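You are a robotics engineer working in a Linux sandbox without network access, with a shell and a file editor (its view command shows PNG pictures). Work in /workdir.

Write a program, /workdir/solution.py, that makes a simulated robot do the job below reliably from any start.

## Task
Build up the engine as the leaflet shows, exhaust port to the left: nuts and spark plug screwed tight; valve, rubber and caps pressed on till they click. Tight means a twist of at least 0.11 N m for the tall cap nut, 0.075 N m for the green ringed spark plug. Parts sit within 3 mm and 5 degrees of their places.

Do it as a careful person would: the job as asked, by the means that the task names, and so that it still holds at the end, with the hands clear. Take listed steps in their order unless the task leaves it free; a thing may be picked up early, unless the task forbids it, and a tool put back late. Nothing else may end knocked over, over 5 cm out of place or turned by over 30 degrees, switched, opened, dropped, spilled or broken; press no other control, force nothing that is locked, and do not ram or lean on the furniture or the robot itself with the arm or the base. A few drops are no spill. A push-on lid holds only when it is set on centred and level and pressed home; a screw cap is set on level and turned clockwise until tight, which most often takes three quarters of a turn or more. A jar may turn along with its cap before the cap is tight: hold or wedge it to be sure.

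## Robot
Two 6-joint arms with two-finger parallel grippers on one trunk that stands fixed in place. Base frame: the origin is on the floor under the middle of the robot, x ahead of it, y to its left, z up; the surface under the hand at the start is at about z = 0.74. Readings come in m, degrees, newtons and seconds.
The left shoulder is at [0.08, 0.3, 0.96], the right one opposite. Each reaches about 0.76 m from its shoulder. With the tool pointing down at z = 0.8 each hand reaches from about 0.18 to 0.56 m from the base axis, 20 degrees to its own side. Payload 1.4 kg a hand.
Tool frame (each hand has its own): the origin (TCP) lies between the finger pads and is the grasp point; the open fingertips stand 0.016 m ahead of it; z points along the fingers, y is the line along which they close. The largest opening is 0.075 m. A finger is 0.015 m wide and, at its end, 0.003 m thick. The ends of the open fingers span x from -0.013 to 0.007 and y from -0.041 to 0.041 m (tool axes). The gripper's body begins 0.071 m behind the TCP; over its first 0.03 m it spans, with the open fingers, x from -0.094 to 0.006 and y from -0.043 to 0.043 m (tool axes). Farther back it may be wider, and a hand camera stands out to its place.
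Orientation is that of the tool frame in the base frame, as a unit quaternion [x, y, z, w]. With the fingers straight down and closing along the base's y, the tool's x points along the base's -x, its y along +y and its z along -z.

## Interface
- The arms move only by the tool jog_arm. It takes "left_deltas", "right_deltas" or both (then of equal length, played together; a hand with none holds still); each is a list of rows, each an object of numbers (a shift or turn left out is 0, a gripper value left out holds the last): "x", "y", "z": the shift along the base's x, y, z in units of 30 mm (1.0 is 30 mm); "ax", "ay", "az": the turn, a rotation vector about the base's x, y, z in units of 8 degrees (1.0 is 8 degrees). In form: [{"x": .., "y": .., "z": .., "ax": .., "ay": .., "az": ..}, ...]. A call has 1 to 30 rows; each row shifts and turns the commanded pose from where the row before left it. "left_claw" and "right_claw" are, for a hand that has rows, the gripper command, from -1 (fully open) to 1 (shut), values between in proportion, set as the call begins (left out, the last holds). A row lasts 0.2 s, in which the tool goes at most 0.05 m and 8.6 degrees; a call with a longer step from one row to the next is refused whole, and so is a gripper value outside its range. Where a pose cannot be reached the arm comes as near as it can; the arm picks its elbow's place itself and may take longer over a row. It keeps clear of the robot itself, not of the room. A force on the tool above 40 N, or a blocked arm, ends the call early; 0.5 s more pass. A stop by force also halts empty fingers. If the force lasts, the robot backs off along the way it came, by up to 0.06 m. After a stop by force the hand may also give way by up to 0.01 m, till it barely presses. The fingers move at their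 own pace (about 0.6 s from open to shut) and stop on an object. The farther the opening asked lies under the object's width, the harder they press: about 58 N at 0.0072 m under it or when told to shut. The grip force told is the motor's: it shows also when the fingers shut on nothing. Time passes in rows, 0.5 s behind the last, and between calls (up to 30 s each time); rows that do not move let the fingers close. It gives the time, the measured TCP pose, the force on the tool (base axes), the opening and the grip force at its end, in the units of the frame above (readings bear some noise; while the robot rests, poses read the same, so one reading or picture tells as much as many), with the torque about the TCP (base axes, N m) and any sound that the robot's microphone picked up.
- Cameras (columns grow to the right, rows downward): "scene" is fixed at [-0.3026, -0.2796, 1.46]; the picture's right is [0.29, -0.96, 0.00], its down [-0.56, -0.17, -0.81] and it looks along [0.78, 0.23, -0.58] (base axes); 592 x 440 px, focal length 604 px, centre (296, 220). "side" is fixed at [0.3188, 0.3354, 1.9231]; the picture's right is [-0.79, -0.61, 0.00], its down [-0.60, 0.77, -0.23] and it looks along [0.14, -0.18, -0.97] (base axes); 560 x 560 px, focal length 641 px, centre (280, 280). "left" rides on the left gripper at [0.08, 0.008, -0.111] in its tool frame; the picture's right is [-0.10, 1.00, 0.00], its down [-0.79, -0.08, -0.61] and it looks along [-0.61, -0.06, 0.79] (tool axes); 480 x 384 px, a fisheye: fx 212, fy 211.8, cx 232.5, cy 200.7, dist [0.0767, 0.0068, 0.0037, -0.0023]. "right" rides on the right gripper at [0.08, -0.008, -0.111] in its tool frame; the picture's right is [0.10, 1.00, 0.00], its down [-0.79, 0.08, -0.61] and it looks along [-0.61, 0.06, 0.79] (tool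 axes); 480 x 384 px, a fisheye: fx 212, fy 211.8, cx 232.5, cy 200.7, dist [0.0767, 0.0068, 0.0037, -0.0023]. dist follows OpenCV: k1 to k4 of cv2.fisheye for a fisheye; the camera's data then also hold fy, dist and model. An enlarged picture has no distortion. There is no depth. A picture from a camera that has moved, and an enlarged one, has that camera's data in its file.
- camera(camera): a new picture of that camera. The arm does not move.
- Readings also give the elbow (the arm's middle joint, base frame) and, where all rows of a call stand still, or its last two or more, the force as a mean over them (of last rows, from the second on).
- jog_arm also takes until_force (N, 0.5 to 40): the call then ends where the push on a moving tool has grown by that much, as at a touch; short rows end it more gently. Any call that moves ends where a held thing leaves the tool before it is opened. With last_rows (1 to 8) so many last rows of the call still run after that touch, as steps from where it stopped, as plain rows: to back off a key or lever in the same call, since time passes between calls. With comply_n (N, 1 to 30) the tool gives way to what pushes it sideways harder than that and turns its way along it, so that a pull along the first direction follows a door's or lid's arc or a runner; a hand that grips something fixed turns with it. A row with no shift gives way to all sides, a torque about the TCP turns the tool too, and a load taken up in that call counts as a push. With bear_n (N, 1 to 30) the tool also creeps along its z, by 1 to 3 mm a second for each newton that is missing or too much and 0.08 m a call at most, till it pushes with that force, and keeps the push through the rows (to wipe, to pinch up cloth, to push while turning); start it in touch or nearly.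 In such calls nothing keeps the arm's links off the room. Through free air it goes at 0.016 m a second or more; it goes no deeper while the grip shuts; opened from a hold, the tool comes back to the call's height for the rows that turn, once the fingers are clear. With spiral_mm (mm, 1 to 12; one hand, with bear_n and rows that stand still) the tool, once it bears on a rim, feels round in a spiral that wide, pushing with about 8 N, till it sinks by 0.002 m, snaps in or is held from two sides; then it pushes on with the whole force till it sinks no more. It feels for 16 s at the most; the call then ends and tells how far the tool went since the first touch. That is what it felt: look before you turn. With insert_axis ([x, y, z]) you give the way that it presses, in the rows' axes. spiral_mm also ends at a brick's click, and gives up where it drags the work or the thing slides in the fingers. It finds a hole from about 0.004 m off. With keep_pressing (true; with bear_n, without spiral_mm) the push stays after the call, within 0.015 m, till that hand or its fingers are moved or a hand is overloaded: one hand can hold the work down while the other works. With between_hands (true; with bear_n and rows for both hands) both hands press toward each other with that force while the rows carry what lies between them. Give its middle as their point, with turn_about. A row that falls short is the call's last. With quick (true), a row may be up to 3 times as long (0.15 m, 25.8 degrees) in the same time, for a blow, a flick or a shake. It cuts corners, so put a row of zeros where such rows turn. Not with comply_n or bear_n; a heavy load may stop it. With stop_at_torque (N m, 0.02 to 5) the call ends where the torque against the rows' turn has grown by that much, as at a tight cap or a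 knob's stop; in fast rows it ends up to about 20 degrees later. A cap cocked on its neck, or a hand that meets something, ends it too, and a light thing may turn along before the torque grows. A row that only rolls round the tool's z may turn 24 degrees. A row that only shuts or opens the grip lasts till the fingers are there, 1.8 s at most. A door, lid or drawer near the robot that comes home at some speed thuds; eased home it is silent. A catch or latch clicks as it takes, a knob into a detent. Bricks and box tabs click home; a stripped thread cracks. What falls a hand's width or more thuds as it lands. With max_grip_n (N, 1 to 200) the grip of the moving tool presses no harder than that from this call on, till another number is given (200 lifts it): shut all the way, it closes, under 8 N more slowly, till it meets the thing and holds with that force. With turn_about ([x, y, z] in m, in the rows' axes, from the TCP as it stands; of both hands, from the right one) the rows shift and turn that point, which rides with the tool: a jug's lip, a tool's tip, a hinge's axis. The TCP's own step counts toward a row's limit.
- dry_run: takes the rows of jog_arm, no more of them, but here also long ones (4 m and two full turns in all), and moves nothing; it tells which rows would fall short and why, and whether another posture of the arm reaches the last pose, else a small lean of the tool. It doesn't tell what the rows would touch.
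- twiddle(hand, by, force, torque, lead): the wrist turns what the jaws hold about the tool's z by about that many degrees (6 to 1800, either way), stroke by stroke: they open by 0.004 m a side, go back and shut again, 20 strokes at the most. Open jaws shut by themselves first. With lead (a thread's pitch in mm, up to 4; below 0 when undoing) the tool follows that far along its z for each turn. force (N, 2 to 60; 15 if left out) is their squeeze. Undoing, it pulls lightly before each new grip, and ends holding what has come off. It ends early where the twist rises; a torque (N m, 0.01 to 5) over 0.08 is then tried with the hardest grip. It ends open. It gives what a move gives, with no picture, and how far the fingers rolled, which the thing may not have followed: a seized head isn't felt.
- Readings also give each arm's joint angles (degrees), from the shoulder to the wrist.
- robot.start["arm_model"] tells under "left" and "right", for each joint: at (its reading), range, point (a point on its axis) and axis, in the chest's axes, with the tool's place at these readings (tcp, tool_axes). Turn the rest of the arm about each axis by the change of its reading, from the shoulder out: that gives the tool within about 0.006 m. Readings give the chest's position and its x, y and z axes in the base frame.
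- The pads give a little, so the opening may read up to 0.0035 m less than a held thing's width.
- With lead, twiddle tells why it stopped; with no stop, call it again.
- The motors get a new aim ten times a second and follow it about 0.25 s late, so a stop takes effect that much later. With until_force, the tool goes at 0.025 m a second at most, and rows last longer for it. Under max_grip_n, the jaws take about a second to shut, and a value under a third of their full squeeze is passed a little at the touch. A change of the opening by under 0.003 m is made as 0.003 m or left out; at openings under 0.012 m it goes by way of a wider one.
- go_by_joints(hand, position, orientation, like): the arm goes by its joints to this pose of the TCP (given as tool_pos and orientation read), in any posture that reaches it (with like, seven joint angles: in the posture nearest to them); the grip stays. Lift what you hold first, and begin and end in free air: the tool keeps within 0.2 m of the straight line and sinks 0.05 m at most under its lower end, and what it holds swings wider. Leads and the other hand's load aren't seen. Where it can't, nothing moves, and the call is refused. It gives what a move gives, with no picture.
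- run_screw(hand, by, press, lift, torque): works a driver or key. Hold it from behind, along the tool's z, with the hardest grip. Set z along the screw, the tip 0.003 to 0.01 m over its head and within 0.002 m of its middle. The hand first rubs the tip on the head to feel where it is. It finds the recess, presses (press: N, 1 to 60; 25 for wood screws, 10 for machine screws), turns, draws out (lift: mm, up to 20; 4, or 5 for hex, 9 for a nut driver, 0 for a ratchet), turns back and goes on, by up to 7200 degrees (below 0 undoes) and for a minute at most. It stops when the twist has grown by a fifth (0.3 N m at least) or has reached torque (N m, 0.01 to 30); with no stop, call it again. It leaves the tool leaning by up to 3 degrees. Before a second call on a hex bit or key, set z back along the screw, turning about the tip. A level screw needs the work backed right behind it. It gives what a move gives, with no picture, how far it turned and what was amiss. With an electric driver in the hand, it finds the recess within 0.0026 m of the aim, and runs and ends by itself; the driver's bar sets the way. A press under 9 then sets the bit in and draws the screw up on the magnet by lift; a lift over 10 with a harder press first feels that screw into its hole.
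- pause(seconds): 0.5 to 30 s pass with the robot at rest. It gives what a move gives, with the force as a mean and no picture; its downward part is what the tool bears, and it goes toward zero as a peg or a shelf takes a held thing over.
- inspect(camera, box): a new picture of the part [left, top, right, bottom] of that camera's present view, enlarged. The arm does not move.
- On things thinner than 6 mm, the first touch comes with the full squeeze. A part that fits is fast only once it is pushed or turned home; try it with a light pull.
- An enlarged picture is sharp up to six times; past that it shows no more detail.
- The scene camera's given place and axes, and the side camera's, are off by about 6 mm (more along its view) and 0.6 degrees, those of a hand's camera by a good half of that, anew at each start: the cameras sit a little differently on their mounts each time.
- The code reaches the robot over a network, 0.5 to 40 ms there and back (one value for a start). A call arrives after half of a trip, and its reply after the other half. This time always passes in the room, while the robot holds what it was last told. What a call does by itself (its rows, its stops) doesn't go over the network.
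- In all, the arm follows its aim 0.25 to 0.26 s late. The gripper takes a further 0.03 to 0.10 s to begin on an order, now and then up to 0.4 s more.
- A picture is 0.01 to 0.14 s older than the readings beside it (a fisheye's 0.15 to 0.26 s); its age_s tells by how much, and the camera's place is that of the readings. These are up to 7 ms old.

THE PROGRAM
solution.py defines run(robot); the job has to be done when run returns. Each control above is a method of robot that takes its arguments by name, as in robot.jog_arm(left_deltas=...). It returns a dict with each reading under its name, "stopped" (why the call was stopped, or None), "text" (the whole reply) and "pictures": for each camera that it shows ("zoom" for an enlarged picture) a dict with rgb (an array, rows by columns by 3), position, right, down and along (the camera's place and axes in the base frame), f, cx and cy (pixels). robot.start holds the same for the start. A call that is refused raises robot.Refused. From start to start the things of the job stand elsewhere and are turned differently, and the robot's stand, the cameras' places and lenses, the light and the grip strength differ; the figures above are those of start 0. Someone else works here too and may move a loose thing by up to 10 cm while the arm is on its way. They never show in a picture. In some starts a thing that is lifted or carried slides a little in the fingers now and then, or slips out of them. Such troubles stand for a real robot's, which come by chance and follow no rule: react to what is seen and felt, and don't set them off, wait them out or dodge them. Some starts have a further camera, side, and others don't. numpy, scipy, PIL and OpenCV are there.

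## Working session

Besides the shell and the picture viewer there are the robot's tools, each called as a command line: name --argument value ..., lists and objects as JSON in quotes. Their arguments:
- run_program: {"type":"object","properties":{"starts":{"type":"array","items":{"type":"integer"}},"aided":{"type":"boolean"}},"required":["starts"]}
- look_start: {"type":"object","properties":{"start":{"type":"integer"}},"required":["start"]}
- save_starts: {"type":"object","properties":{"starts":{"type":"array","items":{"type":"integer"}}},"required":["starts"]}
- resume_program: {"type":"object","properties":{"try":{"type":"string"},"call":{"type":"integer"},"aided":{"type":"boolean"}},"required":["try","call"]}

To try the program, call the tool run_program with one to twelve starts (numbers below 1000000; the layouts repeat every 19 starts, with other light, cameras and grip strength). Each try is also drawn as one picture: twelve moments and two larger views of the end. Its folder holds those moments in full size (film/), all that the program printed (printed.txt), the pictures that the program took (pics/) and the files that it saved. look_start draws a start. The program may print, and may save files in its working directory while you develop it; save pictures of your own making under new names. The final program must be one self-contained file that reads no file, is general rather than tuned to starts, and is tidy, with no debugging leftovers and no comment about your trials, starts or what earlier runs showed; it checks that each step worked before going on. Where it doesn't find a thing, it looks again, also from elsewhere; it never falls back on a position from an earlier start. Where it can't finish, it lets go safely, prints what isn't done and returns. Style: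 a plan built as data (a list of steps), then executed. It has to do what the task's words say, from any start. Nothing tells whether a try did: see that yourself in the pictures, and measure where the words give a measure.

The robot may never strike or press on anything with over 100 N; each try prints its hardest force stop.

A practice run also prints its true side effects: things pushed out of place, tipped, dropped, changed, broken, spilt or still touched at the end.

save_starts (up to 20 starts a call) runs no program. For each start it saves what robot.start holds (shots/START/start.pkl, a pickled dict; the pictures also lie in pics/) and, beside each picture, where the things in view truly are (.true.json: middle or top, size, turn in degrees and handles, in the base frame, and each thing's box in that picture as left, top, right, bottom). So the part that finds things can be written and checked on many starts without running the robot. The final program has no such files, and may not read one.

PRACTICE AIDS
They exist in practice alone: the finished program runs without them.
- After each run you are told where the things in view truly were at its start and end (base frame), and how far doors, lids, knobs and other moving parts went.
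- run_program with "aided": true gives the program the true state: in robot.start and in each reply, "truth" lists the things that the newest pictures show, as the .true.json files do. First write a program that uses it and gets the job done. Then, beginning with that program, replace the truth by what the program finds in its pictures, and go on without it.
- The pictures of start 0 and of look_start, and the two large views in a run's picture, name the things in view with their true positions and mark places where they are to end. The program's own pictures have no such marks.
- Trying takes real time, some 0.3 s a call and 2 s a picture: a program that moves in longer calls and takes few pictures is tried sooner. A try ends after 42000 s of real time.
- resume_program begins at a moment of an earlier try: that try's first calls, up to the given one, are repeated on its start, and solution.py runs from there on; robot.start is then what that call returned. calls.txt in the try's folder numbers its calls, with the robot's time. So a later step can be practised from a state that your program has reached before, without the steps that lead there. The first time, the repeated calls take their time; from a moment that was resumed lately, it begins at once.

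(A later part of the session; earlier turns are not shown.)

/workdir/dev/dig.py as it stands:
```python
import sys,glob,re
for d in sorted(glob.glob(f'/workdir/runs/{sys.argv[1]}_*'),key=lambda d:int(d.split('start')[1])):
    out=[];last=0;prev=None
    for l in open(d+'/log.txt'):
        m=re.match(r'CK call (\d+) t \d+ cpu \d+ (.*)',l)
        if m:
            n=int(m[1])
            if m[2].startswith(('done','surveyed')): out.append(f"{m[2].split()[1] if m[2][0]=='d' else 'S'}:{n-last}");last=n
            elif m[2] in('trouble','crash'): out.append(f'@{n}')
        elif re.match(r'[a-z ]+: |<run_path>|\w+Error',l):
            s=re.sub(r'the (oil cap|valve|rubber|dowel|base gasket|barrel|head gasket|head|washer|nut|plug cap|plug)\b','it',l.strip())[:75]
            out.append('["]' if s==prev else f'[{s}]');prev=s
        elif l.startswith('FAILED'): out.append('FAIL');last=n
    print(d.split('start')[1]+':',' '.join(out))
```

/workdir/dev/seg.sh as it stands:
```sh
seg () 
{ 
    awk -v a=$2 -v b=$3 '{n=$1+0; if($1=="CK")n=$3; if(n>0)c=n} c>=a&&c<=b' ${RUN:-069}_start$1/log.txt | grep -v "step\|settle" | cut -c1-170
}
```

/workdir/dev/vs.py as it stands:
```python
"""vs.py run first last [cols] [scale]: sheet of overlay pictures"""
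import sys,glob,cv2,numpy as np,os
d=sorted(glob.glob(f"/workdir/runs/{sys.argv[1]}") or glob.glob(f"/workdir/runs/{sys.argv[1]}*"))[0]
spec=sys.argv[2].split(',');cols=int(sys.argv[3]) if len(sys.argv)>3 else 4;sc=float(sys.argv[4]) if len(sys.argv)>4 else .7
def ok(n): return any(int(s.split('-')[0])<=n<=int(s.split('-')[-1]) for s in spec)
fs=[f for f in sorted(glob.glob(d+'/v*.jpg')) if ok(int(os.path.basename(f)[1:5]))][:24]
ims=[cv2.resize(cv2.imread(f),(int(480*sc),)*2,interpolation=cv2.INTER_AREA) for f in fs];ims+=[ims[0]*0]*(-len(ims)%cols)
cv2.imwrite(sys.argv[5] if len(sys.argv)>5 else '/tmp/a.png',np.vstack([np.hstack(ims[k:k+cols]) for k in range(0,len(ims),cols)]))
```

run_program --starts '[95,96,99,100,101,106,109,110,112,117,121,122]'

```text
start 95: the program ran to its end; ended at 3574 s after 2310 calls; force stops 0; side effects: none; picture: runs/081_start95/film.png
truly, at the start (base frame, m): base gasket middle [0.546, 0.226, 0.755], turned -135.0 degrees; copper head gasket middle [0.631, 0.312, 0.755], turned -135.0 degrees; finned barrel middle [0.677, 0.128, 0.777], turned -108.0 degrees; cylinder head middle [0.797, 0.244, 0.756], turned -70.0 degrees; hollow dowel middle [0.549, 0.329, 0.748], turned 131.0 degrees; hollow dowel middle [0.577, -0.137, 0.748], turned -74.0 degrees; thick washer middle [0.412, 0.118, 0.756], turned -135.0 degrees; thick washer middle [0.377, 0.083, 0.756], turned -135.0 degrees; thick washer middle [0.342, 0.047, 0.756], turned -135.0 degrees; thick washer middle [0.306, 0.012, 0.756], turned -135.0 degrees; tall cap nut middle [0.446, 0.052, 0.754], turned 167.0 degrees; tall cap nut middle [0.337, 0.097, 0.747], turned -22.0 degrees; tall cap nut middle [0.412, 0.011, 0.754], turned 81.0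 degrees; tall cap nut middle [0.253, -0.034, 0.752], turned -47.0 degrees; green ringed spark plug middle [0.323, -0.139, 0.757], turned -135.0 degrees; plug cap middle [0.477, -0.206, 0.75], turned 31.0 degrees
truly, at the end (base frame, m): base gasket middle [0.495, -0.056, 0.833], turned -136.0 degrees; copper head gasket middle [0.495, -0.057, 0.898], turned -136.0 degrees; finned barrel middle [0.503, -0.049, 0.86], turned -135.0 degrees; cylinder head middle [0.494, -0.057, 0.915], turned -135.0 degrees; hollow dowel middle [0.495, -0.015, 0.835], turned 107.0 degrees; hollow dowel middle [0.495, -0.098, 0.835], turned -99.0 degrees; thick washer middle [0.536, -0.056, 0.912], turned -61.0 degrees; thick washer middle [0.454, -0.056, 0.912], turned -81.0 degrees; thick washer middle [0.495, -0.097, 0.912], turned -65.0 degrees; thick washer middle [0.495, -0.015, 0.912], turned 173.0 degrees; tall cap nut middle [0.495, -0.016, 0.926], turned 88.0 degrees; tall cap nut middle [0.454, -0.057, 0.926], turned 131.0 degrees; tall cap nut middle [0.495, -0.098, 0.926], turned 124.0 degrees; tall cap nut middle [0.536, -0.057, 0.926], turned -166.0 degrees; green ringed spark plug middle [0.494, -0.057, 0.934], turned -135.0 degrees; plug cap middle [0.494, -0.057, 0.962], turned -175.0 degrees
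CK call 2307 t 3565 cpu 397 done 19 plug cap
END 19 []

start 96: the program ran to its end; ended at 4060 s after 2678 calls; force stops 5, the hardest at 53 N; side effects: none; picture: runs/081_start96/film.png
truly, at the start (base frame, m): base gasket middle [0.28, 0.121, 0.755], turned -85.0 degrees; copper head gasket middle [0.269, 0.241, 0.755], turned -85.0 degrees; finned barrel middle [0.415, 0.088, 0.777], turned -66.0 degrees; cylinder head middle [0.431, 0.293, 0.756], turned -84.0 degrees; hollow dowel middle [0.527, -0.141, 0.748], turned -106.0 degrees; hollow dowel middle [0.515, -0.236, 0.748], turned 165.0 degrees; thick washer middle [0.2, -0.032, 0.756], turned -92.0 degrees; thick washer middle [0.199, -0.082, 0.756], turned -92.0 degrees; thick washer middle [0.197, -0.132, 0.756], turned -92.0 degrees; thick washer middle [0.196, -0.182, 0.756], turned -92.0 degrees; tall cap nut middle [0.31, 0.04, 0.747], turned -117.0 degrees; tall cap nut middle [0.268, -0.111, 0.754], turned 87.0 degrees; tall cap nut middle [0.33, -0.179, 0.753], turned 160.0 degrees; tall cap nut middle [0.238, -0.184, 0.761], turned -92.0 degrees; green ringed spark plug middle [0.359, -0.291, 0.751], turned -48.0 degrees; plug cap middle [0.526, -0.278, 0.75], turned -17.0 degrees
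truly, at the end (base frame, m): base gasket middle [0.39, -0.09, 0.833], turned 91.0 degrees; copper head gasket middle [0.389, -0.09, 0.898], turned 90.0 degrees; finned barrel middle [0.39, -0.08, 0.86], turned -90.0 degrees; cylinder head middle [0.39, -0.09, 0.915], turned -91.0 degrees; hollow dowel middle [0.419, -0.119, 0.835], turned -85.0 degrees; hollow dowel middle [0.361, -0.061, 0.835], turned 58.0 degrees; thick washer middle [0.419, -0.119, 0.912], turned 175.0 degrees; thick washer middle [0.361, -0.061, 0.912], turned 171.0 degrees; thick washer middle [0.36, -0.119, 0.912], turned 17.0 degrees; thick washer middle [0.419, -0.062, 0.912], turned 123.0 degrees; tall cap nut middle [0.361, -0.119, 0.926], turned 142.0 degrees; tall cap nut middle [0.419, -0.119, 0.926], turned 63.0 degrees; tall cap nut middle [0.34, -0.18, 0.753], turned -169.0 degrees; tall cap nut middle [0.361, -0.061, 0.926], turned -25.0 degrees; green ringed spark plug middle [0.39, -0.09, 0.934], turned -135.0 degrees; plug cap middle [0.39, -0.09, 0.962], turned 173.0 degrees
CK call 2675 t 4053 cpu 701 done 19 plug cap
END 19 [(16, 'nut')]

start 99: the program ran to its end; ended at 3713 s after 2365 calls; force stops 0; side effects: none; picture: runs/081_start99/film.png
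truly, at the start (base frame, m): base gasket middle [0.569, 0.177, 0.755], turned -125.0 degrees; copper head gasket middle [0.637, 0.275, 0.755], turned -125.0 degrees; finned barrel middle [0.659, -0.001, 0.777], turned -9.0 degrees; cylinder head middle [0.751, 0.141, 0.756], turned -94.0 degrees; hollow dowel middle [0.561, 0.042, 0.748], turned -7.0 degrees; hollow dowel middle [0.341, 0.056, 0.748], turned 175.0 degrees; thick washer middle [0.448, 0.083, 0.756], turned -135.0 degrees; thick washer middle [0.412, 0.047, 0.756], turned -135.0 degrees; thick washer middle [0.377, 0.012, 0.756], turned -135.0 degrees; thick washer middle [0.342, -0.023, 0.756], turned -135.0 degrees; tall cap nut middle [0.433, 0.14, 0.747], turned 21.0 degrees; tall cap nut middle [0.442, 0.018, 0.761], turned -135.0 degrees; tall cap nut middle [0.421, -0.037, 0.754], turned -42.0 degrees; tall cap nut middle [0.373, -0.082, 0.754], turned -158.0 degrees; green ringed spark plug middle [0.326, -0.17, 0.75], turned 35.0 degrees; plug cap middle [0.509, -0.366, 0.75], turned -61.0 degrees
truly, at the end (base frame, m): base gasket middle [0.53, -0.092, 0.833], turned -134.0 degrees; copper head gasket middle [0.53, -0.092, 0.898], turned -135.0 degrees; finned barrel middle [0.538, -0.085, 0.86], turned -135.0 degrees; cylinder head middle [0.531, -0.092, 0.915], turned -135.0 degrees; hollow dowel middle [0.53, -0.133, 0.835], turned 33.0 degrees; hollow dowel middle [0.53, -0.051, 0.835], turned -168.0 degrees; thick washer middle [0.571, -0.092, 0.912], turned -79.0 degrees; thick washer middle [0.489, -0.092, 0.912], turned -45.0 degrees; thick washer middle [0.531, -0.133, 0.912], turned -45.0 degrees; thick washer middle [0.531, -0.05, 0.912], turned -54.0 degrees; tall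 cap nut middle [0.571, -0.092, 0.926], turned 122.0 degrees; tall cap nut middle [0.489, -0.092, 0.926], turned -153.0 degrees; tall cap nut middle [0.53, -0.133, 0.926], turned 69.0 degrees; tall cap nut middle [0.53, -0.051, 0.926], turned 105.0 degrees; green ringed spark plug middle [0.531, -0.092, 0.934], turned 143.0 degrees; plug cap middle [0.531, -0.092, 0.962], turned -168.0 degrees
CK call 2363 t 3708 cpu 341 done 19 plug cap
END 19 []

start 100: the program ran to its end; ended at 3564 s after 2326 calls; force stops 0; side effects: none; picture: runs/081_start100/film.png
truly, at the start (base frame, m): base gasket middle [0.587, 0.174, 0.755], turned -144.0 degrees; copper head gasket middle [0.684, 0.245, 0.755], turned -144.0 degrees; finned barrel middle [0.633, -0.012, 0.777], turned -121.0 degrees; cylinder head middle [0.759, 0.124, 0.756], turned 81.0 degrees; hollow dowel middle [0.257, -0.061, 0.748], turned -103.0 degrees; hollow dowel middle [0.55, -0.25, 0.748], turned 63.0 degrees; thick washer middle [0.448, 0.083, 0.756], turned -135.0 degrees; thick washer middle [0.412, 0.047, 0.756], turned -135.0 degrees; thick washer middle [0.377, 0.012, 0.756], turned -135.0 degrees; thick washer middle [0.342, -0.023, 0.756], turned -135.0 degrees; tall cap nut middle [0.513, 0.073, 0.754], turned 154.0 degrees; tall cap nut middle [0.483, -0.014, 0.747], turned -33.0 degrees; tall cap nut middle [0.329, 0.041, 0.747], turned -77.0 degrees; tall cap nut middle [0.384, -0.076, 0.754], turned -83.0 degrees; green ringed spark plug middle [0.502, -0.309, 0.75], turned -168.0 degrees; plug cap middle [0.213, -0.22, 0.75], turned -144.0 degrees
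truly, at the end (base frame, m): base gasket middle [0.53, -0.092, 0.833], turned -135.0 degrees; copper head gasket middle [0.531, -0.091, 0.898], turned -135.0 degrees; finned barrel middle [0.538, -0.085, 0.86], turned -135.0 degrees; cylinder head middle [0.53, -0.092, 0.915], turned 45.0 degrees; hollow dowel middle [0.53, -0.051, 0.835], turned -62.0 degrees; hollow dowel middle [0.53, -0.133, 0.835], turned 47.0 degrees; thick washer middle [0.571, -0.092, 0.912], turned -61.0 degrees; thick washer middle [0.489, -0.091, 0.912], turned -62.0 degrees; thick washer middle [0.53, -0.132, 0.912], turned -62.0 degrees; thick washer middle [0.53, -0.05, 0.912], turned -76.0 degrees; tall cap nut middle [0.53, -0.051, 0.926], turned 64.0 degrees; tall cap nut middle [0.571, -0.092, 0.926], turned 73.0 degrees; tall cap nut middle [0.489, -0.092, 0.926], turned 51.0 degrees; tall cap nut middle [0.53, -0.133, 0.926], turned 34.0 degrees; green ringed spark plug middle [0.53, -0.092, 0.934], turned 136.0 degrees; plug cap middle [0.53, -0.092, 0.962], turned -170.0 degrees
CK call 2323 t 3556 cpu 302 done 19 plug cap
END 19 []

start 101: the program ran to its end; ended at 1972 s after 1671 calls; force stops 1, the hardest at 41 N; side effects: none; picture: runs/081_start101/film.png
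truly, at the start (base frame, m): base gasket middle [0.515, 0.145, 0.755], turned -140.0 degrees; copper head gasket middle [0.606, 0.223, 0.755], turned -140.0 degrees; finned barrel middle [0.597, -0.013, 0.777], turned 123.0 degrees; cylinder head middle [0.759, 0.074, 0.756], turned -122.0 degrees; thick washer middle [0.412, 0.047, 0.756], turned -135.0 degrees; thick washer middle [0.377, 0.012, 0.756], turned -135.0 degrees; thick washer middle [0.342, -0.023, 0.756], turned -135.0 degrees; thick washer middle [0.306, -0.059, 0.756], turned -135.0 degrees; tall cap nut middle [0.442, 0.018, 0.761], turned -135.0 degrees; tall cap nut middle [0.407, -0.018, 0.761], turned -135.0 degrees; tall cap nut middle [0.371, -0.053, 0.761], turned -135.0 degrees; tall cap nut middle [0.287, -0.153, 0.747], turned 59.0 degrees; green ringed spark plug middle [0.266, -0.195, 0.75], turned 88.0 degrees; plug cap middle [0.522, -0.4, 0.75], turned -20.0 degrees; reed valve middle [0.553, -0.252, 0.762], turned -102.0 degrees; inlet rubber middle [0.468, -0.33, 0.755], turned 23.0 degrees
truly, at the end (base frame, m): base gasket middle [0.495, -0.127, 0.833], turned -135.0 degrees; copper head gasket middle [0.494, -0.129, 0.913], turned -135.0 degrees; finned barrel middle [0.502, -0.12, 0.86], turned -136.0 degrees; cylinder head middle [0.37, -0.569, 0.756], turned -42.0 degrees; thick washer middle [0.412, 0.047, 0.756], turned -135.0 degrees; thick washer middle [0.377, 0.012, 0.756], turned -135.0 degrees; thick washer middle [0.342, -0.023, 0.756], turned -135.0 degrees; thick washer middle [0.306, -0.059, 0.756], turned -135.0 degrees; tall cap nut middle [0.442, 0.018, 0.761], turned -135.0 degrees; tall cap nut middle [0.407, -0.018, 0.761], turned -135.0 degrees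; tall cap nut middle [0.371, -0.053, 0.761], turned -135.0 degrees; tall cap nut middle [0.287, -0.153, 0.747], turned 59.0 degrees; green ringed spark plug middle [0.266, -0.195, 0.75], turned 88.0 degrees; plug cap middle [0.522, -0.4, 0.75], turned -20.0 degrees; reed valve middle [0.434, -0.188, 0.824], turned -135.0 degrees; inlet rubber middle [0.434, -0.188, 0.851], turned 84.0 degrees
1666 put down False [-0.26 -4.69  6.24 -0.48  0.31 -0.65]
END 8 [(8, 'head')]

start 106: the program ran to its end; ended at 3738 s after 2601 calls; force stops 0; side effects: none; picture: runs/081_start106/film.png
truly, at the start (base frame, m): base gasket middle [0.545, 0.182, 0.755], turned -135.0 degrees; copper head gasket middle [0.631, 0.266, 0.755], turned -135.0 degrees; finned barrel middle [0.638, 0.054, 0.777], turned 82.0 degrees; cylinder head middle [0.807, 0.23, 0.756], turned -84.0 degrees; hollow dowel middle [0.443, 0.21, 0.748], turned -46.0 degrees; hollow dowel middle [0.26, -0.03, 0.756], turned -85.0 degrees; thick washer middle [0.412, 0.118, 0.756], turned -135.0 degrees; thick washer middle [0.377, 0.083, 0.756], turned -135.0 degrees; thick washer middle [0.342, 0.047, 0.756], turned -135.0 degrees; thick washer middle [0.306, 0.012, 0.756], turned -135.0 degrees; tall cap nut middle [0.461, 0.061, 0.754], turned 119.0 degrees; tall cap nut middle [0.354, 0.139, 0.747], turned -13.0 degrees; tall cap nut middle [0.374, -0.022, 0.754], turned -112.0 degrees; tall cap nut middle [0.23, -0.099, 0.747], turned 80.0 degrees; green ringed spark plug middle [0.29, -0.294, 0.791], turned -121.0 degrees; plug cap middle [0.276, -0.196, 0.75], turned -126.0 degrees
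truly, at the end (base frame, m): base gasket middle [0.495, -0.056, 0.833], turned -135.0 degrees; copper head gasket middle [0.495, -0.057, 0.898], turned -135.0 degrees; finned barrel middle [0.502, -0.049, 0.86], turned -135.0 degrees; cylinder head middle [0.496, -0.056, 0.915], turned -135.0 degrees; hollow dowel middle [0.495, -0.016, 0.835], turned -57.0 degrees; hollow dowel middle [0.495, -0.097, 0.835], turned -128.0 degrees; thick washer middle [0.536, -0.056, 0.912], turned -87.0 degrees; thick washer middle [0.454, -0.056, 0.912], turned -34.0 degrees; thick washer middle [0.495, -0.098, 0.912], turned -44.0 degrees; thick washer middle [0.495, -0.015, 0.912], turned 152.0 degrees; tall cap nut middle [0.495, -0.016, 0.926], turned 11.0 degrees; tall cap nut middle [0.536, -0.057, 0.926], turned 82.0 degrees; tall cap nut middle [0.495, -0.098, 0.926], turned 132.0 degrees; tall cap nut middle [0.454, -0.057, 0.926], turned 125.0 degrees; green ringed spark plug middle [0.496, -0.056, 0.934], turned -151.0 degrees; plug cap middle [0.496, -0.056, 0.962], turned -117.0 degrees
CK call 2598 t 3729 cpu 335 done 19 plug cap
END 19 []

start 109: the program ran to its end; ended at 3413 s after 2207 calls; force stops 0; side effects: none; picture: runs/081_start109/film.png
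truly, at the start (base frame, m): base gasket middle [0.521, 0.106, 0.755], turned -141.0 degrees; copper head gasket middle [0.615, 0.182, 0.755], turned -141.0 degrees; finned barrel middle [0.652, 0.009, 0.777], turned -103.0 degrees; cylinder head middle [0.77, 0.098, 0.756], turned 45.0 degrees; hollow dowel middle [0.677, 0.29, 0.748], turned -165.0 degrees; hollow dowel middle [0.547, -0.214, 0.748], turned 101.0 degrees; thick washer middle [0.382, 0.042, 0.756], turned -138.0 degrees; thick washer middle [0.345, 0.008, 0.756], turned -138.0 degrees; thick washer middle [0.308, -0.025, 0.756], turned -138.0 degrees; thick washer middle [0.27, -0.059, 0.756], turned -138.0 degrees; tall cap nut middle [0.583, -0.11, 0.753], turned -104.0 degrees; tall cap nut middle [0.416, -0.053, 0.746], turned -73.0 degrees; tall cap nut middle [0.39, -0.111, 0.75], turned 50.0 degrees; tall cap nut middle [0.314, -0.115, 0.754], turned 26.0 degrees; green ringed spark plug middle [0.395, -0.451, 0.749], turned -180.0 degrees; plug cap middle [0.465, -0.337, 0.75], turned -145.0 degrees
truly, at the end (base frame, m): base gasket middle [0.495, -0.127, 0.833], turned -136.0 degrees; copper head gasket middle [0.495, -0.128, 0.898], turned -135.0 degrees; finned barrel middle [0.503, -0.12, 0.86], turned -135.0 degrees; cylinder head middle [0.496, -0.127, 0.915], turned 45.0 degrees; hollow dowel middle [0.495, -0.086, 0.835], turned 169.0 degrees; hollow dowel middle [0.495, -0.168, 0.835], turned 97.0 degrees; thick washer middle [0.536, -0.128, 0.912], turned -49.0 degrees; thick washer middle [0.496, -0.086, 0.912], turned -62.0 degrees; thick washer middle [0.495, -0.168, 0.912], turned 152.0 degrees; thick washer middle [0.454, -0.127, 0.912], turned 156.0 degrees;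 tall cap nut middle [0.536, -0.127, 0.926], turned -24.0 degrees; tall cap nut middle [0.495, -0.086, 0.926], turned -150.0 degrees; tall cap nut middle [0.495, -0.168, 0.926], turned 100.0 degrees; tall cap nut middle [0.454, -0.127, 0.926], turned 49.0 degrees; green ringed spark plug middle [0.496, -0.127, 0.934], turned 163.0 degrees; plug cap middle [0.496, -0.127, 0.962], turned 136.0 degrees
CK call 2204 t 3406 cpu 376 done 19 plug cap
END 19 []

start 110: the program ran to its end; ended at 3532 s after 2187 calls; force stops 0; side effects: none; picture: runs/081_start110/film.png
truly, at the start (base frame, m): base gasket middle [0.488, 0.161, 0.755], turned -136.0 degrees; copper head gasket middle [0.574, 0.244, 0.755], turned -136.0 degrees; finned barrel middle [0.596, 0.02, 0.777], turned 38.0 degrees; cylinder head middle [0.733, 0.165, 0.756], turned -20.0 degrees; hollow dowel middle [0.533, 0.07, 0.748], turned 50.0 degrees; hollow dowel middle [0.395, 0.058, 0.756], turned -108.0 degrees; thick washer middle [0.377, 0.083, 0.756], turned -135.0 degrees; thick washer middle [0.342, 0.047, 0.756], turned -135.0 degrees; thick washer middle [0.306, 0.012, 0.756], turned -135.0 degrees; thick washer middle [0.271, -0.023, 0.756], turned -135.0 degrees; tall cap nut middle [0.479, 0.054, 0.747], turned 40.0 degrees; tall cap nut middle [0.398, -0.002, 0.754], turned 63.0 degrees; tall cap nut middle [0.336, -0.018, 0.761], turned -135.0 degrees; tall cap nut middle [0.186, -0.09, 0.747], turned -40.0 degrees; green ringed spark plug middle [0.319, -0.358, 0.75], turned 125.0 degrees; plug cap middle [0.466, -0.219, 0.75], turned -110.0 degrees
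truly, at the end (base frame, m): base gasket middle [0.459, -0.092, 0.833], turned -136.0 degrees; copper head gasket middle [0.459, -0.092, 0.898], turned -135.0 degrees; finned barrel middle [0.467, -0.084, 0.86], turned -135.0 degrees; cylinder head middle [0.461, -0.092, 0.915], turned -135.0 degrees; hollow dowel middle [0.459, -0.051, 0.835], turned 70.0 degrees; hollow dowel middle [0.459, -0.133, 0.835], turned -114.0 degrees; thick washer middle [0.501, -0.091, 0.912], turned -64.0 degrees; thick washer middle [0.419, -0.092, 0.912], turned -59.0 degrees; thick washer middle [0.46, -0.133, 0.912], turned -44.0 degrees; thick washer middle [0.459, -0.051, 0.912], turned 153.0 degrees; tall cap nut middle [0.419, -0.092, 0.926], turned 51.0 degrees; tall cap nut middle [0.46, -0.133, 0.926], turned 104.0 degrees; tall cap nut middle [0.46, -0.051, 0.926], turned -124.0 degrees; tall cap nut middle [0.501, -0.092, 0.926], turned 98.0 degrees; green ringed spark plug middle [0.461, -0.092, 0.934], turned -104.0 degrees; plug cap middle [0.461, -0.092, 0.962], turned -91.0 degrees
CK call 2184 t 3523 cpu 477 done 19 plug cap
END 19 []

start 112: the program ran to its end; ended at 3554 s after 2313 calls; force stops 0; side effects: none; picture: runs/081_start112/film.png
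truly, at the start (base frame, m): base gasket middle [0.564, 0.176, 0.755], turned -132.0 degrees; copper head gasket middle [0.644, 0.265, 0.755], turned -132.0 degrees; finned barrel middle [0.657, 0.091, 0.777], turned -158.0 degrees; cylinder head middle [0.774, 0.239, 0.756], turned -49.0 degrees; hollow dowel middle [0.401, -0.021, 0.748], turned -176.0 degrees; hollow dowel middle [0.527, 0.095, 0.748], turned -114.0 degrees; thick washer middle [0.412, 0.118, 0.756], turned -135.0 degrees; thick washer middle [0.377, 0.083, 0.756], turned -135.0 degrees; thick washer middle [0.342, 0.047, 0.756], turned -135.0 degrees; thick washer middle [0.306, 0.012, 0.756], turned -135.0 degrees; tall cap nut middle [0.477, 0.206, 0.747], turned -99.0 degrees; tall cap nut middle [0.348, 0.102, 0.751], turned 20.0 degrees; tall cap nut middle [0.312, 0.087, 0.747], turned 65.0 degrees; tall cap nut middle [0.372, -0.077, 0.752], turned 137.0 degrees; green ringed spark plug middle [0.467, -0.225, 0.749], turned -10.0 degrees; plug cap middle [0.204, -0.087, 0.75], turned -151.0 degrees
truly, at the end (base frame, m): base gasket middle [0.494, -0.057, 0.833], turned -135.0 degrees; copper head gasket middle [0.495, -0.056, 0.898], turned -135.0 degrees; finned barrel middle [0.503, -0.049, 0.86], turned -135.0 degrees; cylinder head middle [0.496, -0.056, 0.915], turned -135.0 degrees; hollow dowel middle [0.495, -0.097, 0.835], turned -112.0 degrees; hollow dowel middle [0.495, -0.016, 0.835], turned -118.0 degrees; thick washer middle [0.535, -0.056, 0.912], turned -95.0 degrees; thick washer middle [0.454, -0.057, 0.912], turned -44.0 degrees; thick washer middle [0.495, -0.098, 0.912], turned -66.0 degrees; thick washer middle [0.495, -0.015, 0.912], turned -52.0 degrees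; tall cap nut middle [0.536, -0.057, 0.926], turned 82.0 degrees; tall cap nut middle [0.495, -0.016, 0.926], turned 27.0 degrees; tall cap nut middle [0.454, -0.057, 0.926], turned 54.0 degrees; tall cap nut middle [0.495, -0.098, 0.926], turned -178.0 degrees; green ringed spark plug middle [0.496, -0.056, 0.934], turned -135.0 degrees; plug cap middle [0.496, -0.056, 0.962], turned -102.0 degrees
CK call 2310 t 3545 cpu 378 done 19 plug cap
END 19 []

start 117: the program ran to its end; ended at 3513 s after 2356 calls; force stops 0; side effects: none; picture: runs/081_start117/film.png
truly, at the start (base frame, m): base gasket middle [0.545, 0.183, 0.755], turned -135.0 degrees; copper head gasket middle [0.629, 0.268, 0.755], turned -135.0 degrees; finned barrel middle [0.611, 0.067, 0.777], turned 57.0 degrees; cylinder head middle [0.796, 0.238, 0.756], turned 16.0 degrees; hollow dowel middle [0.53, 0.286, 0.748], turned -59.0 degrees; hollow dowel middle [0.425, -0.334, 0.748], turned -166.0 degrees; thick washer middle [0.412, 0.118, 0.756], turned -135.0 degrees; thick washer middle [0.377, 0.083, 0.756], turned -135.0 degrees; thick washer middle [0.342, 0.047, 0.756], turned -135.0 degrees; thick washer middle [0.306, 0.012, 0.756], turned -135.0 degrees; tall cap nut middle [0.476, 0.084, 0.754], turned 12.0 degrees; tall cap nut middle [0.377, 0.161, 0.747], turned -179.0 degrees; tall cap nut middle [0.371, 0.018, 0.761], turned -135.0 degrees; tall cap nut middle [0.294, 0.071, 0.747], turned 97.0 degrees; green ringed spark plug middle [0.469, -0.172, 0.756], turned -149.0 degrees; plug cap middle [0.373, -0.232, 0.75], turned 113.0 degrees
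truly, at the end (base frame, m): base gasket middle [0.495, -0.057, 0.833], turned -135.0 degrees; copper head gasket middle [0.495, -0.057, 0.898], turned -135.0 degrees; finned barrel middle [0.503, -0.049, 0.86], turned -135.0 degrees; cylinder head middle [0.496, -0.056, 0.915], turned 45.0 degrees; hollow dowel middle [0.495, -0.016, 0.835], turned -76.0 degrees; hollow dowel middle [0.495, -0.098, 0.835], turned -167.0 degrees; thick washer middle [0.535, -0.057, 0.912], turned -70.0 degrees; thick washer middle [0.453, -0.057, 0.912], turned -66.0 degrees; thick washer middle [0.495, -0.097, 0.912], turned -63.0 degrees; thick washer middle [0.495, -0.015, 0.912], turned 176.0 degrees; tall cap nut middle [0.495, -0.016, 0.926], turned 128.0 degrees; tall cap nut middle [0.536, -0.057, 0.926], turned 41.0 degrees; tall cap nut middle [0.495, -0.098, 0.926], turned -173.0 degrees; tall cap nut middle [0.454, -0.057, 0.926], turned 55.0 degrees; green ringed spark plug middle [0.496, -0.056, 0.934], turned -136.0 degrees; plug cap middle [0.496, -0.056, 0.962], turned -68.0 degrees
CK call 2353 t 3504 cpu 413 done 19 plug cap
END 19 []

start 121: the program ran to its end; ended at 3846 s after 2435 calls; force stops 1, the hardest at 40 N; side effects: none; picture: runs/081_start121/film.png
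truly, at the start (base frame, m): base gasket middle [0.51, 0.216, 0.755], turned -130.0 degrees; copper head gasket middle [0.587, 0.308, 0.755], turned -130.0 degrees; finned barrel middle [0.619, 0.046, 0.777], turned -25.0 degrees; cylinder head middle [0.718, 0.178, 0.756], turned -17.0 degrees; hollow dowel middle [0.503, 0.104, 0.756], turned -8.0 degrees; hollow dowel middle [0.462, 0.028, 0.748], turned -111.0 degrees; thick washer middle [0.412, 0.118, 0.756], turned -135.0 degrees; thick washer middle [0.377, 0.083, 0.756], turned -135.0 degrees; thick washer middle [0.342, 0.047, 0.756], turned -135.0 degrees; thick washer middle [0.306, 0.012, 0.756], turned -135.0 degrees; tall cap nut middle [0.554, 0.142, 0.747], turned 17.0 degrees; tall cap nut middle [0.361, 0.144, 0.747], turned 163.0 degrees; tall cap nut middle [0.382, -0.013, 0.754], turned 96.0 degrees; tall cap nut middle [0.344, -0.076, 0.747], turned 162.0 degrees; green ringed spark plug middle [0.629, -0.266, 0.75], turned -47.0 degrees; plug cap middle [0.246, -0.113, 0.75], turned -67.0 degrees
truly, at the end (base frame, m): base gasket middle [0.494, -0.057, 0.833], turned -135.0 degrees; copper head gasket middle [0.494, -0.056, 0.898], turned -135.0 degrees; finned barrel middle [0.503, -0.049, 0.86], turned -135.0 degrees; cylinder head middle [0.495, -0.057, 0.915], turned -135.0 degrees; hollow dowel middle [0.495, -0.016, 0.835], turned -21.0 degrees; hollow dowel middle [0.495, -0.098, 0.835], turned -57.0 degrees; thick washer middle [0.536, -0.056, 0.912], turned -78.0 degrees; thick washer middle [0.454, -0.056, 0.912], turned -46.0 degrees; thick washer middle [0.494, -0.098, 0.912], turned -76.0 degrees; thick washer middle [0.495, -0.016, 0.912], turned -178.0 degrees;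 tall cap nut middle [0.454, -0.057, 0.926], turned 50.0 degrees; tall cap nut middle [0.536, -0.057, 0.926], turned 85.0 degrees; tall cap nut middle [0.495, -0.098, 0.926], turned 92.0 degrees; tall cap nut middle [0.495, -0.016, 0.926], turned 147.0 degrees; green ringed spark plug middle [0.495, -0.057, 0.934], turned -135.0 degrees; plug cap middle [0.495, -0.057, 0.962], turned -167.0 degrees
CK call 2431 t 3836 cpu 497 done 19 plug cap
END 19 []

start 122: the program ran to its end; ended at 3562 s after 2272 calls; force stops 0; side effects: none; picture: runs/081_start122/film.png
truly, at the start (base frame, m): base gasket middle [0.35, 0.105, 0.755], turned -90.0 degrees; copper head gasket middle [0.35, 0.225, 0.755], turned -90.0 degrees; finned barrel middle [0.497, 0.145, 0.777], turned -171.0 degrees; cylinder head middle [0.499, 0.273, 0.756], turned 177.0 degrees; hollow dowel middle [0.404, 0.351, 0.748], turned -37.0 degrees; hollow dowel middle [0.309, -0.278, 0.748], turned -175.0 degrees; thick washer middle [0.308, -0.025, 0.756], turned -90.0 degrees; thick washer middle [0.308, -0.075, 0.756], turned -90.0 degrees; thick washer middle [0.308, -0.125, 0.756], turned -90.0 degrees; thick washer middle [0.308, -0.175, 0.756], turned -90.0 degrees; tall cap nut middle [0.375, 0.021, 0.754], turned 75.0 degrees; tall cap nut middle [0.383, -0.041, 0.754], turned 119.0 degrees; tall cap nut middle [0.399, -0.147, 0.746], turned 152.0 degrees; tall cap nut middle [0.277, -0.209, 0.746], turned -179.0 degrees; green ringed spark plug middle [0.396, -0.234, 0.749], turned 178.0 degrees; plug cap middle [0.372, -0.317, 0.75], turned -109.0 degrees
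truly, at the end (base frame, m): base gasket middle [0.489, -0.09, 0.833], turned -91.0 degrees; copper head gasket middle [0.49, -0.091, 0.898], turned -90.0 degrees; finned barrel middle [0.49, -0.079, 0.86], turned -90.0 degrees; cylinder head middle [0.49, -0.09, 0.915], turned -91.0 degrees; hollow dowel middle [0.461, -0.061, 0.835], turned -75.0 degrees; hollow dowel middle [0.519, -0.119, 0.835], turned -37.0 degrees; thick washer middle [0.519, -0.061, 0.912], turned -58.0 degrees; thick washer middle [0.46, -0.119, 0.912], turned -60.0 degrees; thick washer middle [0.518, -0.119, 0.912], turned -73.0 degrees; thick washer middle [0.461, -0.061, 0.912], turned -66.0 degrees; tall cap nut middle [0.461, -0.061, 0.926], turned 129.0 degrees; tall cap nut middle [0.519, -0.119, 0.926], turned 35.0 degrees; tall cap nut middle [0.519, -0.061, 0.926], turned -106.0 degrees; tall cap nut middle [0.461, -0.119, 0.926], turned 53.0 degrees; green ringed spark plug middle [0.49, -0.09, 0.934], turned -15.0 degrees; plug cap middle [0.49, -0.09, 0.962], turned -144.0 degrees
CK call 2269 t 3554 cpu 354 done 19 plug cap
END 19 []
```

```bash
cd /workdir/dev; python3 dig.py 081 | cut -c1-1100
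```

```text
95: S:104 1:61 2:57 [rubber: it is not where it was] @238 3:92 4:60 5:64 6:86 7:100 8:143 9:129 10:45 11:51 12:58 13:56 14:244 15:218 16:259 17:242 18:172 19:66
96: S:115 1:75 2:65 3:56 4:54 5:50 6:73 7:82 8:129 9:53 [washer: it does not go on] @915 10:240 11:50 [washer: the fingers have missed it] @1064 [washer: it does not go on] @1262 12:287 [washer: no washer is to be found] @1464 13:311 14:217 15:211 16:190 [nut: the fingers have missed it] @2289 [nut: the right arm was stopped: stopped in row 6 (right hand): the force on] @2307 ["] @2322 ["] @2337 ["] @2372 ["] @2387 FAIL 18:181 19:107
99: S:100 1:72 2:68 3:57 4:62 5:59 6:87 [barrel: the right arm was stopped: stopped in row 7 (right hand): the held ] @600 7:189 8:42 9:86 10:54 11:57 12:46 13:195 14:189 [nut: the right arm was stopped: stopped in row 7 (right hand): the held thi] @1384 15:238 [nut: the right arm was stopped: stopped in row 19 (right hand): the held th] @1793 16:266 17:251 18:153 19:92
100: S:92 1:54 2:72 3:62 4:62 5:58 6:71 7:99 8:67 [head: the fingers have missed it] @661 9:120 10:48 11:49 12:43 [washer: it does not go on] @1034 13:163 14:213 15:227 16:212 17:329 18:155 19:127
101: S:96 [oil cap: the fingers have missed it] @133 ["] @168 1:182 2:63 3:74 4:66 5:91 6:73 7:80 8:58 [head: it does not go on] @935 ["] @1042 ["] @1186 [head: it cannot be made out over its seat] @1303 [head: it does not go on] @1556 ["] @1658 FAIL
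106: S:89 1:95 2:81 3:76 4:56 5:54 6:67 7:173 8:51 [head: the fingers have missed it] @764 9:113 10:58 11:57 12:60 13:56 14:278 15:225 16:254 [nut: it does not go on] @1955 ["] @2084 17:491 18:171 19:93
109: S:104 1:83 2:61 [rubber: the right arm was stopped: out of reach] @259 3:108 4:50 5:51 [base gasket: the left arm was stopped: stopped in row 6 (left hand): the he] @478 6:81 7:116 8:55 9:74 10:43 11:60 12:67 13:53 14:211 15:192 16:226 17:242 [plug: the right arm was stopped: stopped in row 5 (right hand): the held th] @1939 18:261 19:66
110: S:105 1:60 [valve: the right arm was stopped: stopped in row 4 (right hand): the held t] @188 2:132 3:112 4:50 5:52 6:69 7:119 8:67 9:169 10:58 11:40 12:43 13:62 14:222 15:163 16:184 17:256 18:164 19:57
112: S:91 1:150 2:72 3:62 4:51 5:89 6:77 7:90 8:64 9:125 10:70 11:55 12:51 13:76 14:198 15:257 16:193 17:258 18:193 19:88
117: S:104 1:66 2:69 3:60 4:50 5:54 6:85 7:283 8:58 9:91 10:46 11:64 12:117 13:55 14:204 15:237 16:209 17:222 18:193 19:86
121: S:98 1:152 2:64 3:77 4:100 5:53 6:69 [barrel: the left arm was stopped: stopped in row 7 (left hand): the held th] @671 7:164 8:57 [head: the left arm was stopped: stopped in row 3 (left hand): the force on ] @869 9:148 10:54 11:62 12:58 13:90 14:245 15:240 16:228 17:220 18:200 19:52
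122: S:127 1:62 2:76 3:83 4:53 5:64 6:70 7:110 8:127 9:57 10:56 11:67 12:57 13:57 14:225 15:225 16:209 17:269 18:208 19:67
```

```bash
cd /workdir/runs; . ../dev/seg.sh; RUN=081 seg 101 735 860 | grep -v "examine\|lock\|sink"
```

```text
737 level [-0.49 -1.01  1.21  0.17  0.13 -0.05]
745 grip 17.70 of 18.71 16.30 [ 0.69  0.12 -0.08  0.07 -0.1   0.09]
747 load head gasket 0.99 236 [ 0.57  0.13  0.43  0.38 -0.1  -1.39] opening 17.30
750 load head gasket 0.99 236 [-0.01  0.01  0.11 -0.07 -0.01 -0.09] opening 17.30
750 watched False
752 load head gasket 0.99 236 [-0.04  0.05  0.09  0.06 -0.01  0.01] opening 17.30
755 line up [  0.99 232.  ] marks [0.97 0.91] [-0.42  0.35  1.24] [0. 0. 0.] part [ 0.02  0.02  0.01 -0.03  0.01 -0.04]
755 off [ 2.37 -1.63] height 4.23 [-1.37 -0.81  0.19]
758 line up [  1. 230.] marks [0.97 0.91] [0.26 0.08 0.29] [0. 0. 0.] part [-0.05  0.01  0.08 -0.01 -0.04 -0.01]
758 off [-1.33 -1.93] height 1.71 [-1.21 -0.29  0.13]
761 line up [  1. 232.] marks [0.95 0.91] [-0.02  0.11  0.11] [0. 0. 0.] part [-0.01 -0.02 -0.01  0.06 -0.01  0.01]
761 off [-0.94  0.23] height 2.29 [-0.72 -0.35  0.52]
764 line up [  1. 232.] marks [0.96 0.92] [0.04 0.07 0.14] [0. 0. 0.] part [-0.    0.01  0.04  0.02 -0.01  0.01]
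764 off [-0.9   0.77] height 8.16 [-0.25 -0.59  0.23]
767 line up [  0.99 231.  ] marks [0.95 0.92] [-0.    0.05  0.13] [0. 0. 0.] part [ 0.05  0.02 -0.06  0.02  0.01 -0.03]
767 off [ 0.67 -1.06] height 6.55 [-0.64 -1.    0.21]
770 line up [  0.99 232.  ] marks [0.96 0.92] [-0.01 -0.02  0.14] [0. 0. 0.] part [ 0.04 -0.03 -0.   -0.01  0.01 -0.03]
770 off [-0.07 -0.4 ] height 6.05 [-0.58 -0.99  0.16]
773 line up [  0.99 203.  ] marks [0.92 0.92] [0.1  0.01 0.02] [0. 0. 0.] part [-0.01 -0.02  0.02  0.04 -0.02 -0.  ]
773 lowered [-0.32  0.9  -8.4   1.11  1.49 -0.21]
CK call 777 t 983 cpu 220 placed head gasket
779 locate head gasket [0.5  0.45 0.47 0.42 0.51 0.43] [ 2.26 -0.66  4.74 -6.01 -5.97  1.99]
783 locate head gasket [0.79 0.74 0.39 0.41 0.53 0.47] [ 0.47 -1.29  0.26  1.07 -0.58 -0.77]
783 standing 0.82 False
CK call 783 t 988 cpu 221 done 8 head gasket
789 look at head (array([-0.29,  1.66,  0.39, -0.08, -0.04, -0.19]), 1.01)
789 plan head inf []
789 drag plan [('left', 'hold 83 lean 55', 'skew 14', 25, [-0.34, 0.03, 0.01], 1.0)]
793 level [0. 0. 0. 0. 0. 0.]
807 grip 2.70 of 3.00 24.10 [ 1.87 -0.92  2.77 -1.26 -0.16  1.57]
808 drag [-0.64  0.77  0.  ] [-58.29  69.02   0.    -0.     0.    30.  ] 12
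809 dragged 3.10 [ 3.19 -1.83  0.45 -1.18 -0.48 -0.28]
819 look at head (array([ 4.97, -4.96, -2.48, -2.98, -0.48, -0.62]), 1.04)
819 plan head 1.89 [('left', 'hold 12 lean 48', 'skew 0', 47, [0.0, 0.0, 0.16], 1.0)]
823 level [-0.74 -0.89  0.63 -0.01 -0.03  0.04]
829 grip 34.70 of 33.20 57.30 [ 0.38 -0.11  0.81  0.35 -0.34  0.22]
831 load head 0.76 350 [ 0.36  0.04 -0.24 -0.03 -0.04 -0.01] opening 34.70
834 load head 0.79 350 [ 0.05  0.03 -0.11 -0.01  0.05  0.01] opening 34.70
836 watched True
839 load head 0.80 350 [ 0.01 -0.01  0.01 -0.01  0.01  0.01] opening 34.70
841 triangulate [0.68 0.66 0.66 0.66 0.66 0.66] [-0.25  0.32 -0.05  0.23 -0.05  0.08]
845 line up [  0.8    0.84 350.   350.  ] marks [0.62 0.67 0.76] [-0.08  0.63 -0.57] [-0.24 -0.36 -0.04] part [-0.28 -0.06  0.26  0.23 -0.13 -0.17]
845 off [0.99 1.06] height 4.03 [-0.02 -0.4  -0.1 ]
849 line up [  0.79   0.88 350.   350.  ] marks [0.69 0.68 0.76] [-0.2   0.3   0.21] [-0.18 -0.36 -0.03] part [ 0.08  0.05 -0.24 -0.08 -0.04 -0.  ]
849 off [-0.31 -0.55] height 4.11 [-0.34 -0.27 -0.83]
853 line up [  0.78   0.91 350.   350.  ] marks [0.68 0.69 0.76] [-0.49  0.33  0.36] [-0.22 -0.54 -0.15] part [-0.02 -0.   -0.06  0.01 -0.11  0.  ]
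853 off [-0.12 -0.46] height 4.19 [-0.56 -0.03 -0.13]
859 line up [  0.79   0.92 350.   350.  ] marks [0.67 0.66 0.75] [-0.38  0.27  0.28] [ 0.11 -0.29 -0.21] part [-0.03  0.    0.01 -0.02 -0.01  0.  ]
859 lowered [ 0.77  0.31  3.26  0.34 -0.33  0.12]
860   shake 4 [-0.12  0.56  0.25  0.11 -0.24 -0.18]
```

```bash
cd /workdir/dev; python3 vs.py 081_start101 773-783 4 1.0; grep -h "locate head gasket\|locate base gasket" ../runs/081_*/log.txt ../runs/076_*/log.txt | cut -c1-130 | sort -k3,3 -s | awk '{print}' | cut -d' ' -f3- | head -70
```

```text
base gasket [0.95 0.71 0.43 0.41 0.85 0.55] [-0.46  0.55  0.1   0.13 -0.02  0.25]
base gasket [0.57 0.51 0.64 0.67 0.43 0.68] [ 0.08 -0.09  5.95  6.14  2.55 -1.59]
base gasket [0.99 0.99 0.29 0.28 0.81 0.32] [-0.41  1.13  0.83  0.01 -0.09 -0.52]
base gasket [0.94 0.95 0.49 0.47 0.8  0.51] [-0.68  0.66  0.74 -0.01 -0.12  0.41]
base gasket [0.99 0.61 0.46 0.44 0.61 0.53] [-0.39  0.49  0.02  0.16 -0.02 -0.89]
base gasket [0.97 0.96 0.55 0.39 0.96 0.53] [-0.76  0.79  1.18  0.34  0.83 -0.6 ]
base gasket [0.99 0.98 0.4  0.38 0.98 0.52] [-0.57 -0.09 -0.21  0.14 -0.09 -0.04]
base gasket [0.99 0.98 0.46 0.42 0.97 0.46] [ 0.15 -0.24 -0.04  0.13 -0.14  0.16]
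base gasket [0.97 0.97 0.37 0.37 0.97 0.44] [-1.31  0.57  1.15  0.22  0.06  0.11]
base gasket [0.92 0.92 0.46 0.46 0.83 0.54] [-0.94 -0.59 -0.07  0.32 -0.06 -0.22]
base gasket [0.96 0.96 0.45 0.44 0.94 0.5 ] [ 0.44  0.25 -0.36  0.11 -0.05 -0.76]
base gasket [0.96 0.95 0.77 0.73 0.95 0.95] [-0.45 -0.16  0.36  0.39  0.26  0.84]
base gasket [0.77 0.43 0.39 0.39 0.56 0.37] [-1.41  0.72 -3.19  3.09  3.72  0.34]
base gasket [0.98 0.98 0.47 0.38 0.98 0.49] [-0.27  0.62  0.61 -0.05 -0.27  0.24]
base gasket [0.93 0.94 0.39 0.4  0.9  0.46] [-1.08 -1.03  1.18  0.16  0.23 -0.08]
base gasket [0.8  0.65 0.9  0.79 0.7  0.59] [-0.07  0.71  7.22 -8.48  0.13  0.88]
base gasket [0.93 0.93 0.37 0.23 0.47 0.85] [ 0.79 -0.07  0.62  0.22 -0.26 -0.18]
base gasket [0.98 0.98 0.37 0.37 0.96 0.49] [-1.61  0.28  0.93  0.32  0.14  0.11]
base gasket [0.98 0.98 0.79 0.78 0.98 0.95] [-0.77 -0.81  1.99  0.08  0.41 -0.03]
base gasket [0.67 0.85 0.95 0.49 0.56 0.46] [ 0.49  1.03  6.51 -5.83  5.95  0.9 ]
base gasket [0.63 0.52 0.64 0.69 0.58 0.45] [-1.82  1.93 10.91 -2.13  4.85  2.1 ]
base gasket [0.57 0.53 0.95 0.74 0.95 0.48] [ 0.28  1.19  7.24 -6.28  1.28  0.63]
base gasket [0.96 0.97 0.41 0.23 0.38 0.96] [ 0.5  -0.89  1.58 -0.32 -0.21  0.01]
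base gasket [0.95 0.95 0.45 0.41 0.94 0.42] [-0.86  0.24  0.96  0.22 -0.14  0.82]
base gasket [0.96 0.61 0.43 0.45 0.64 0.51] [-0.57  0.56  0.19  0.14 -0.05 -0.04]
base gasket [0.99 0.61 0.47 0.44 0.58 0.5 ] [-1.09 -0.01 -0.15  0.19 -0.18 -0.07]
base gasket [0.95 0.95 0.79 0.43 0.7  0.82] [-0.29 -0.77  0.47 -0.14 -0.17 -0.29]
base gasket [0.95 0.95 0.49 0.41 0.93 0.59] [ 0.13  0.13  0.09  0.09  0.03 -0.15]
base gasket [0.98 0.75 0.45 0.41 0.71 0.54] [-0.31  0.08 -0.07  0.19  0.03 -0.39]
head gasket [1.   0.73 0.38 0.42 0.46 0.39] [ 0.55  0.57  0.19 -0.   -0.06  0.07]
head gasket [0.5  0.45 0.47 0.42 0.51 0.43] [ 2.26 -0.66  4.74 -6.01 -5.97  1.99]
head gasket [0.79 0.74 0.39 0.41 0.53 0.47] [ 0.47 -1.29  0.26  1.07 -0.58 -0.77]
head gasket [0.99 0.79 0.51 0.5  0.65 0.53] [ 0.28 -0.49  0.19  0.05  0.1  -0.11]
head gasket [0.99 0.55 0.46 0.45 0.55 0.47] [ 0.05 -0.31  0.15 -0.01 -0.03 -0.36]
head gasket [0.99 0.59 0.34 0.3  0.6  0.42] [-0.9  -0.27 -0.2   0.11 -0.05 -0.06]
head gasket [0.99 0.77 0.41 0.32 0.6  0.46] [ 0.32  0.88 -0.05  0.02  0.1  -0.17]
head gasket [0.99 0.57 0.44 0.44 0.54 0.48] [-0.3  -0.32 -0.02  0.03  0.    0.26]
head gasket [0.99 0.59 0.34 0.33 0.49 0.39] [-0.75  0.17 -0.16  0.03  0.01 -0.05]
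head gasket [0.98 0.79 0.43 0.42 0.54 0.48] [ 0.29 -0.76  0.13  0.05  0.1   0.02]
head gasket [0.99 0.8  0.38 0.41 0.53 0.42] [-0.2  -0.08  0.21  0.05 -0.02 -1.36]
head gasket [0.98 0.68 0.44 0.42 0.67 0.45] [-0.84  0.04 -0.13  0.11  0.02  0.17]
head gasket [1.   0.38 0.41 0.45 0.53 0.4 ] [-0.74 -0.33 -0.23  0.04  0.02  0.46]
head gasket [0.99 0.79 0.35 0.36 0.62 0.45] [ 0.06 -0.38  0.16  0.01  0.06 -0.08]
head gasket [0.99 0.48 0.4  0.4  0.52 0.46] [-0.75  0.58  0.12  0.05 -0.05 -0.07]
head gasket [0.97 0.69 0.46 0.4  0.57 0.45] [-0.2   0.44 -0.15  0.07  0.14 -0.07]
head gasket [0.99 0.83 0.34 0.36 0.62 0.4 ] [ 0.14  0.79  0.24  0.05  0.01 -0.43]
head gasket [0.99 0.69 0.41 0.34 0.68 0.46] [-0.29 -0.73 -0.28  0.1   0.11  0.1 ]
head gasket [0.98 0.6  0.37 0.35 0.62 0.46] [0.13 0.68 0.07 0.05 0.02 0.31]
head gasket [0.98 0.44 0.46 0.42 0.56 0.43] [ 0.04  0.52 -0.06  0.1   0.06  0.22]
head gasket [0.97 0.52 0.42 0.43 0.47 0.38] [0.19 0.22 0.19 0.08 0.01 0.29]
head gasket [0.99 0.77 0.44 0.48 0.54 0.44] [ 0.84 -0.13  0.15  0.03 -0.08 -0.11]
head gasket [0.98 0.98 0.3  0.34 0.46 0.4 ] [-0.5   0.11  0.35  0.08  0.08  0.1 ]
head gasket [0.99 0.55 0.39 0.38 0.72 0.42] [-1.15 -0.08  0.16  0.   -0.04  0.03]
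head gasket [0.99 0.48 0.46 0.44 0.51 0.48] [-0.42  0.19 -0.14 -0.03 -0.06 -0.63]
```

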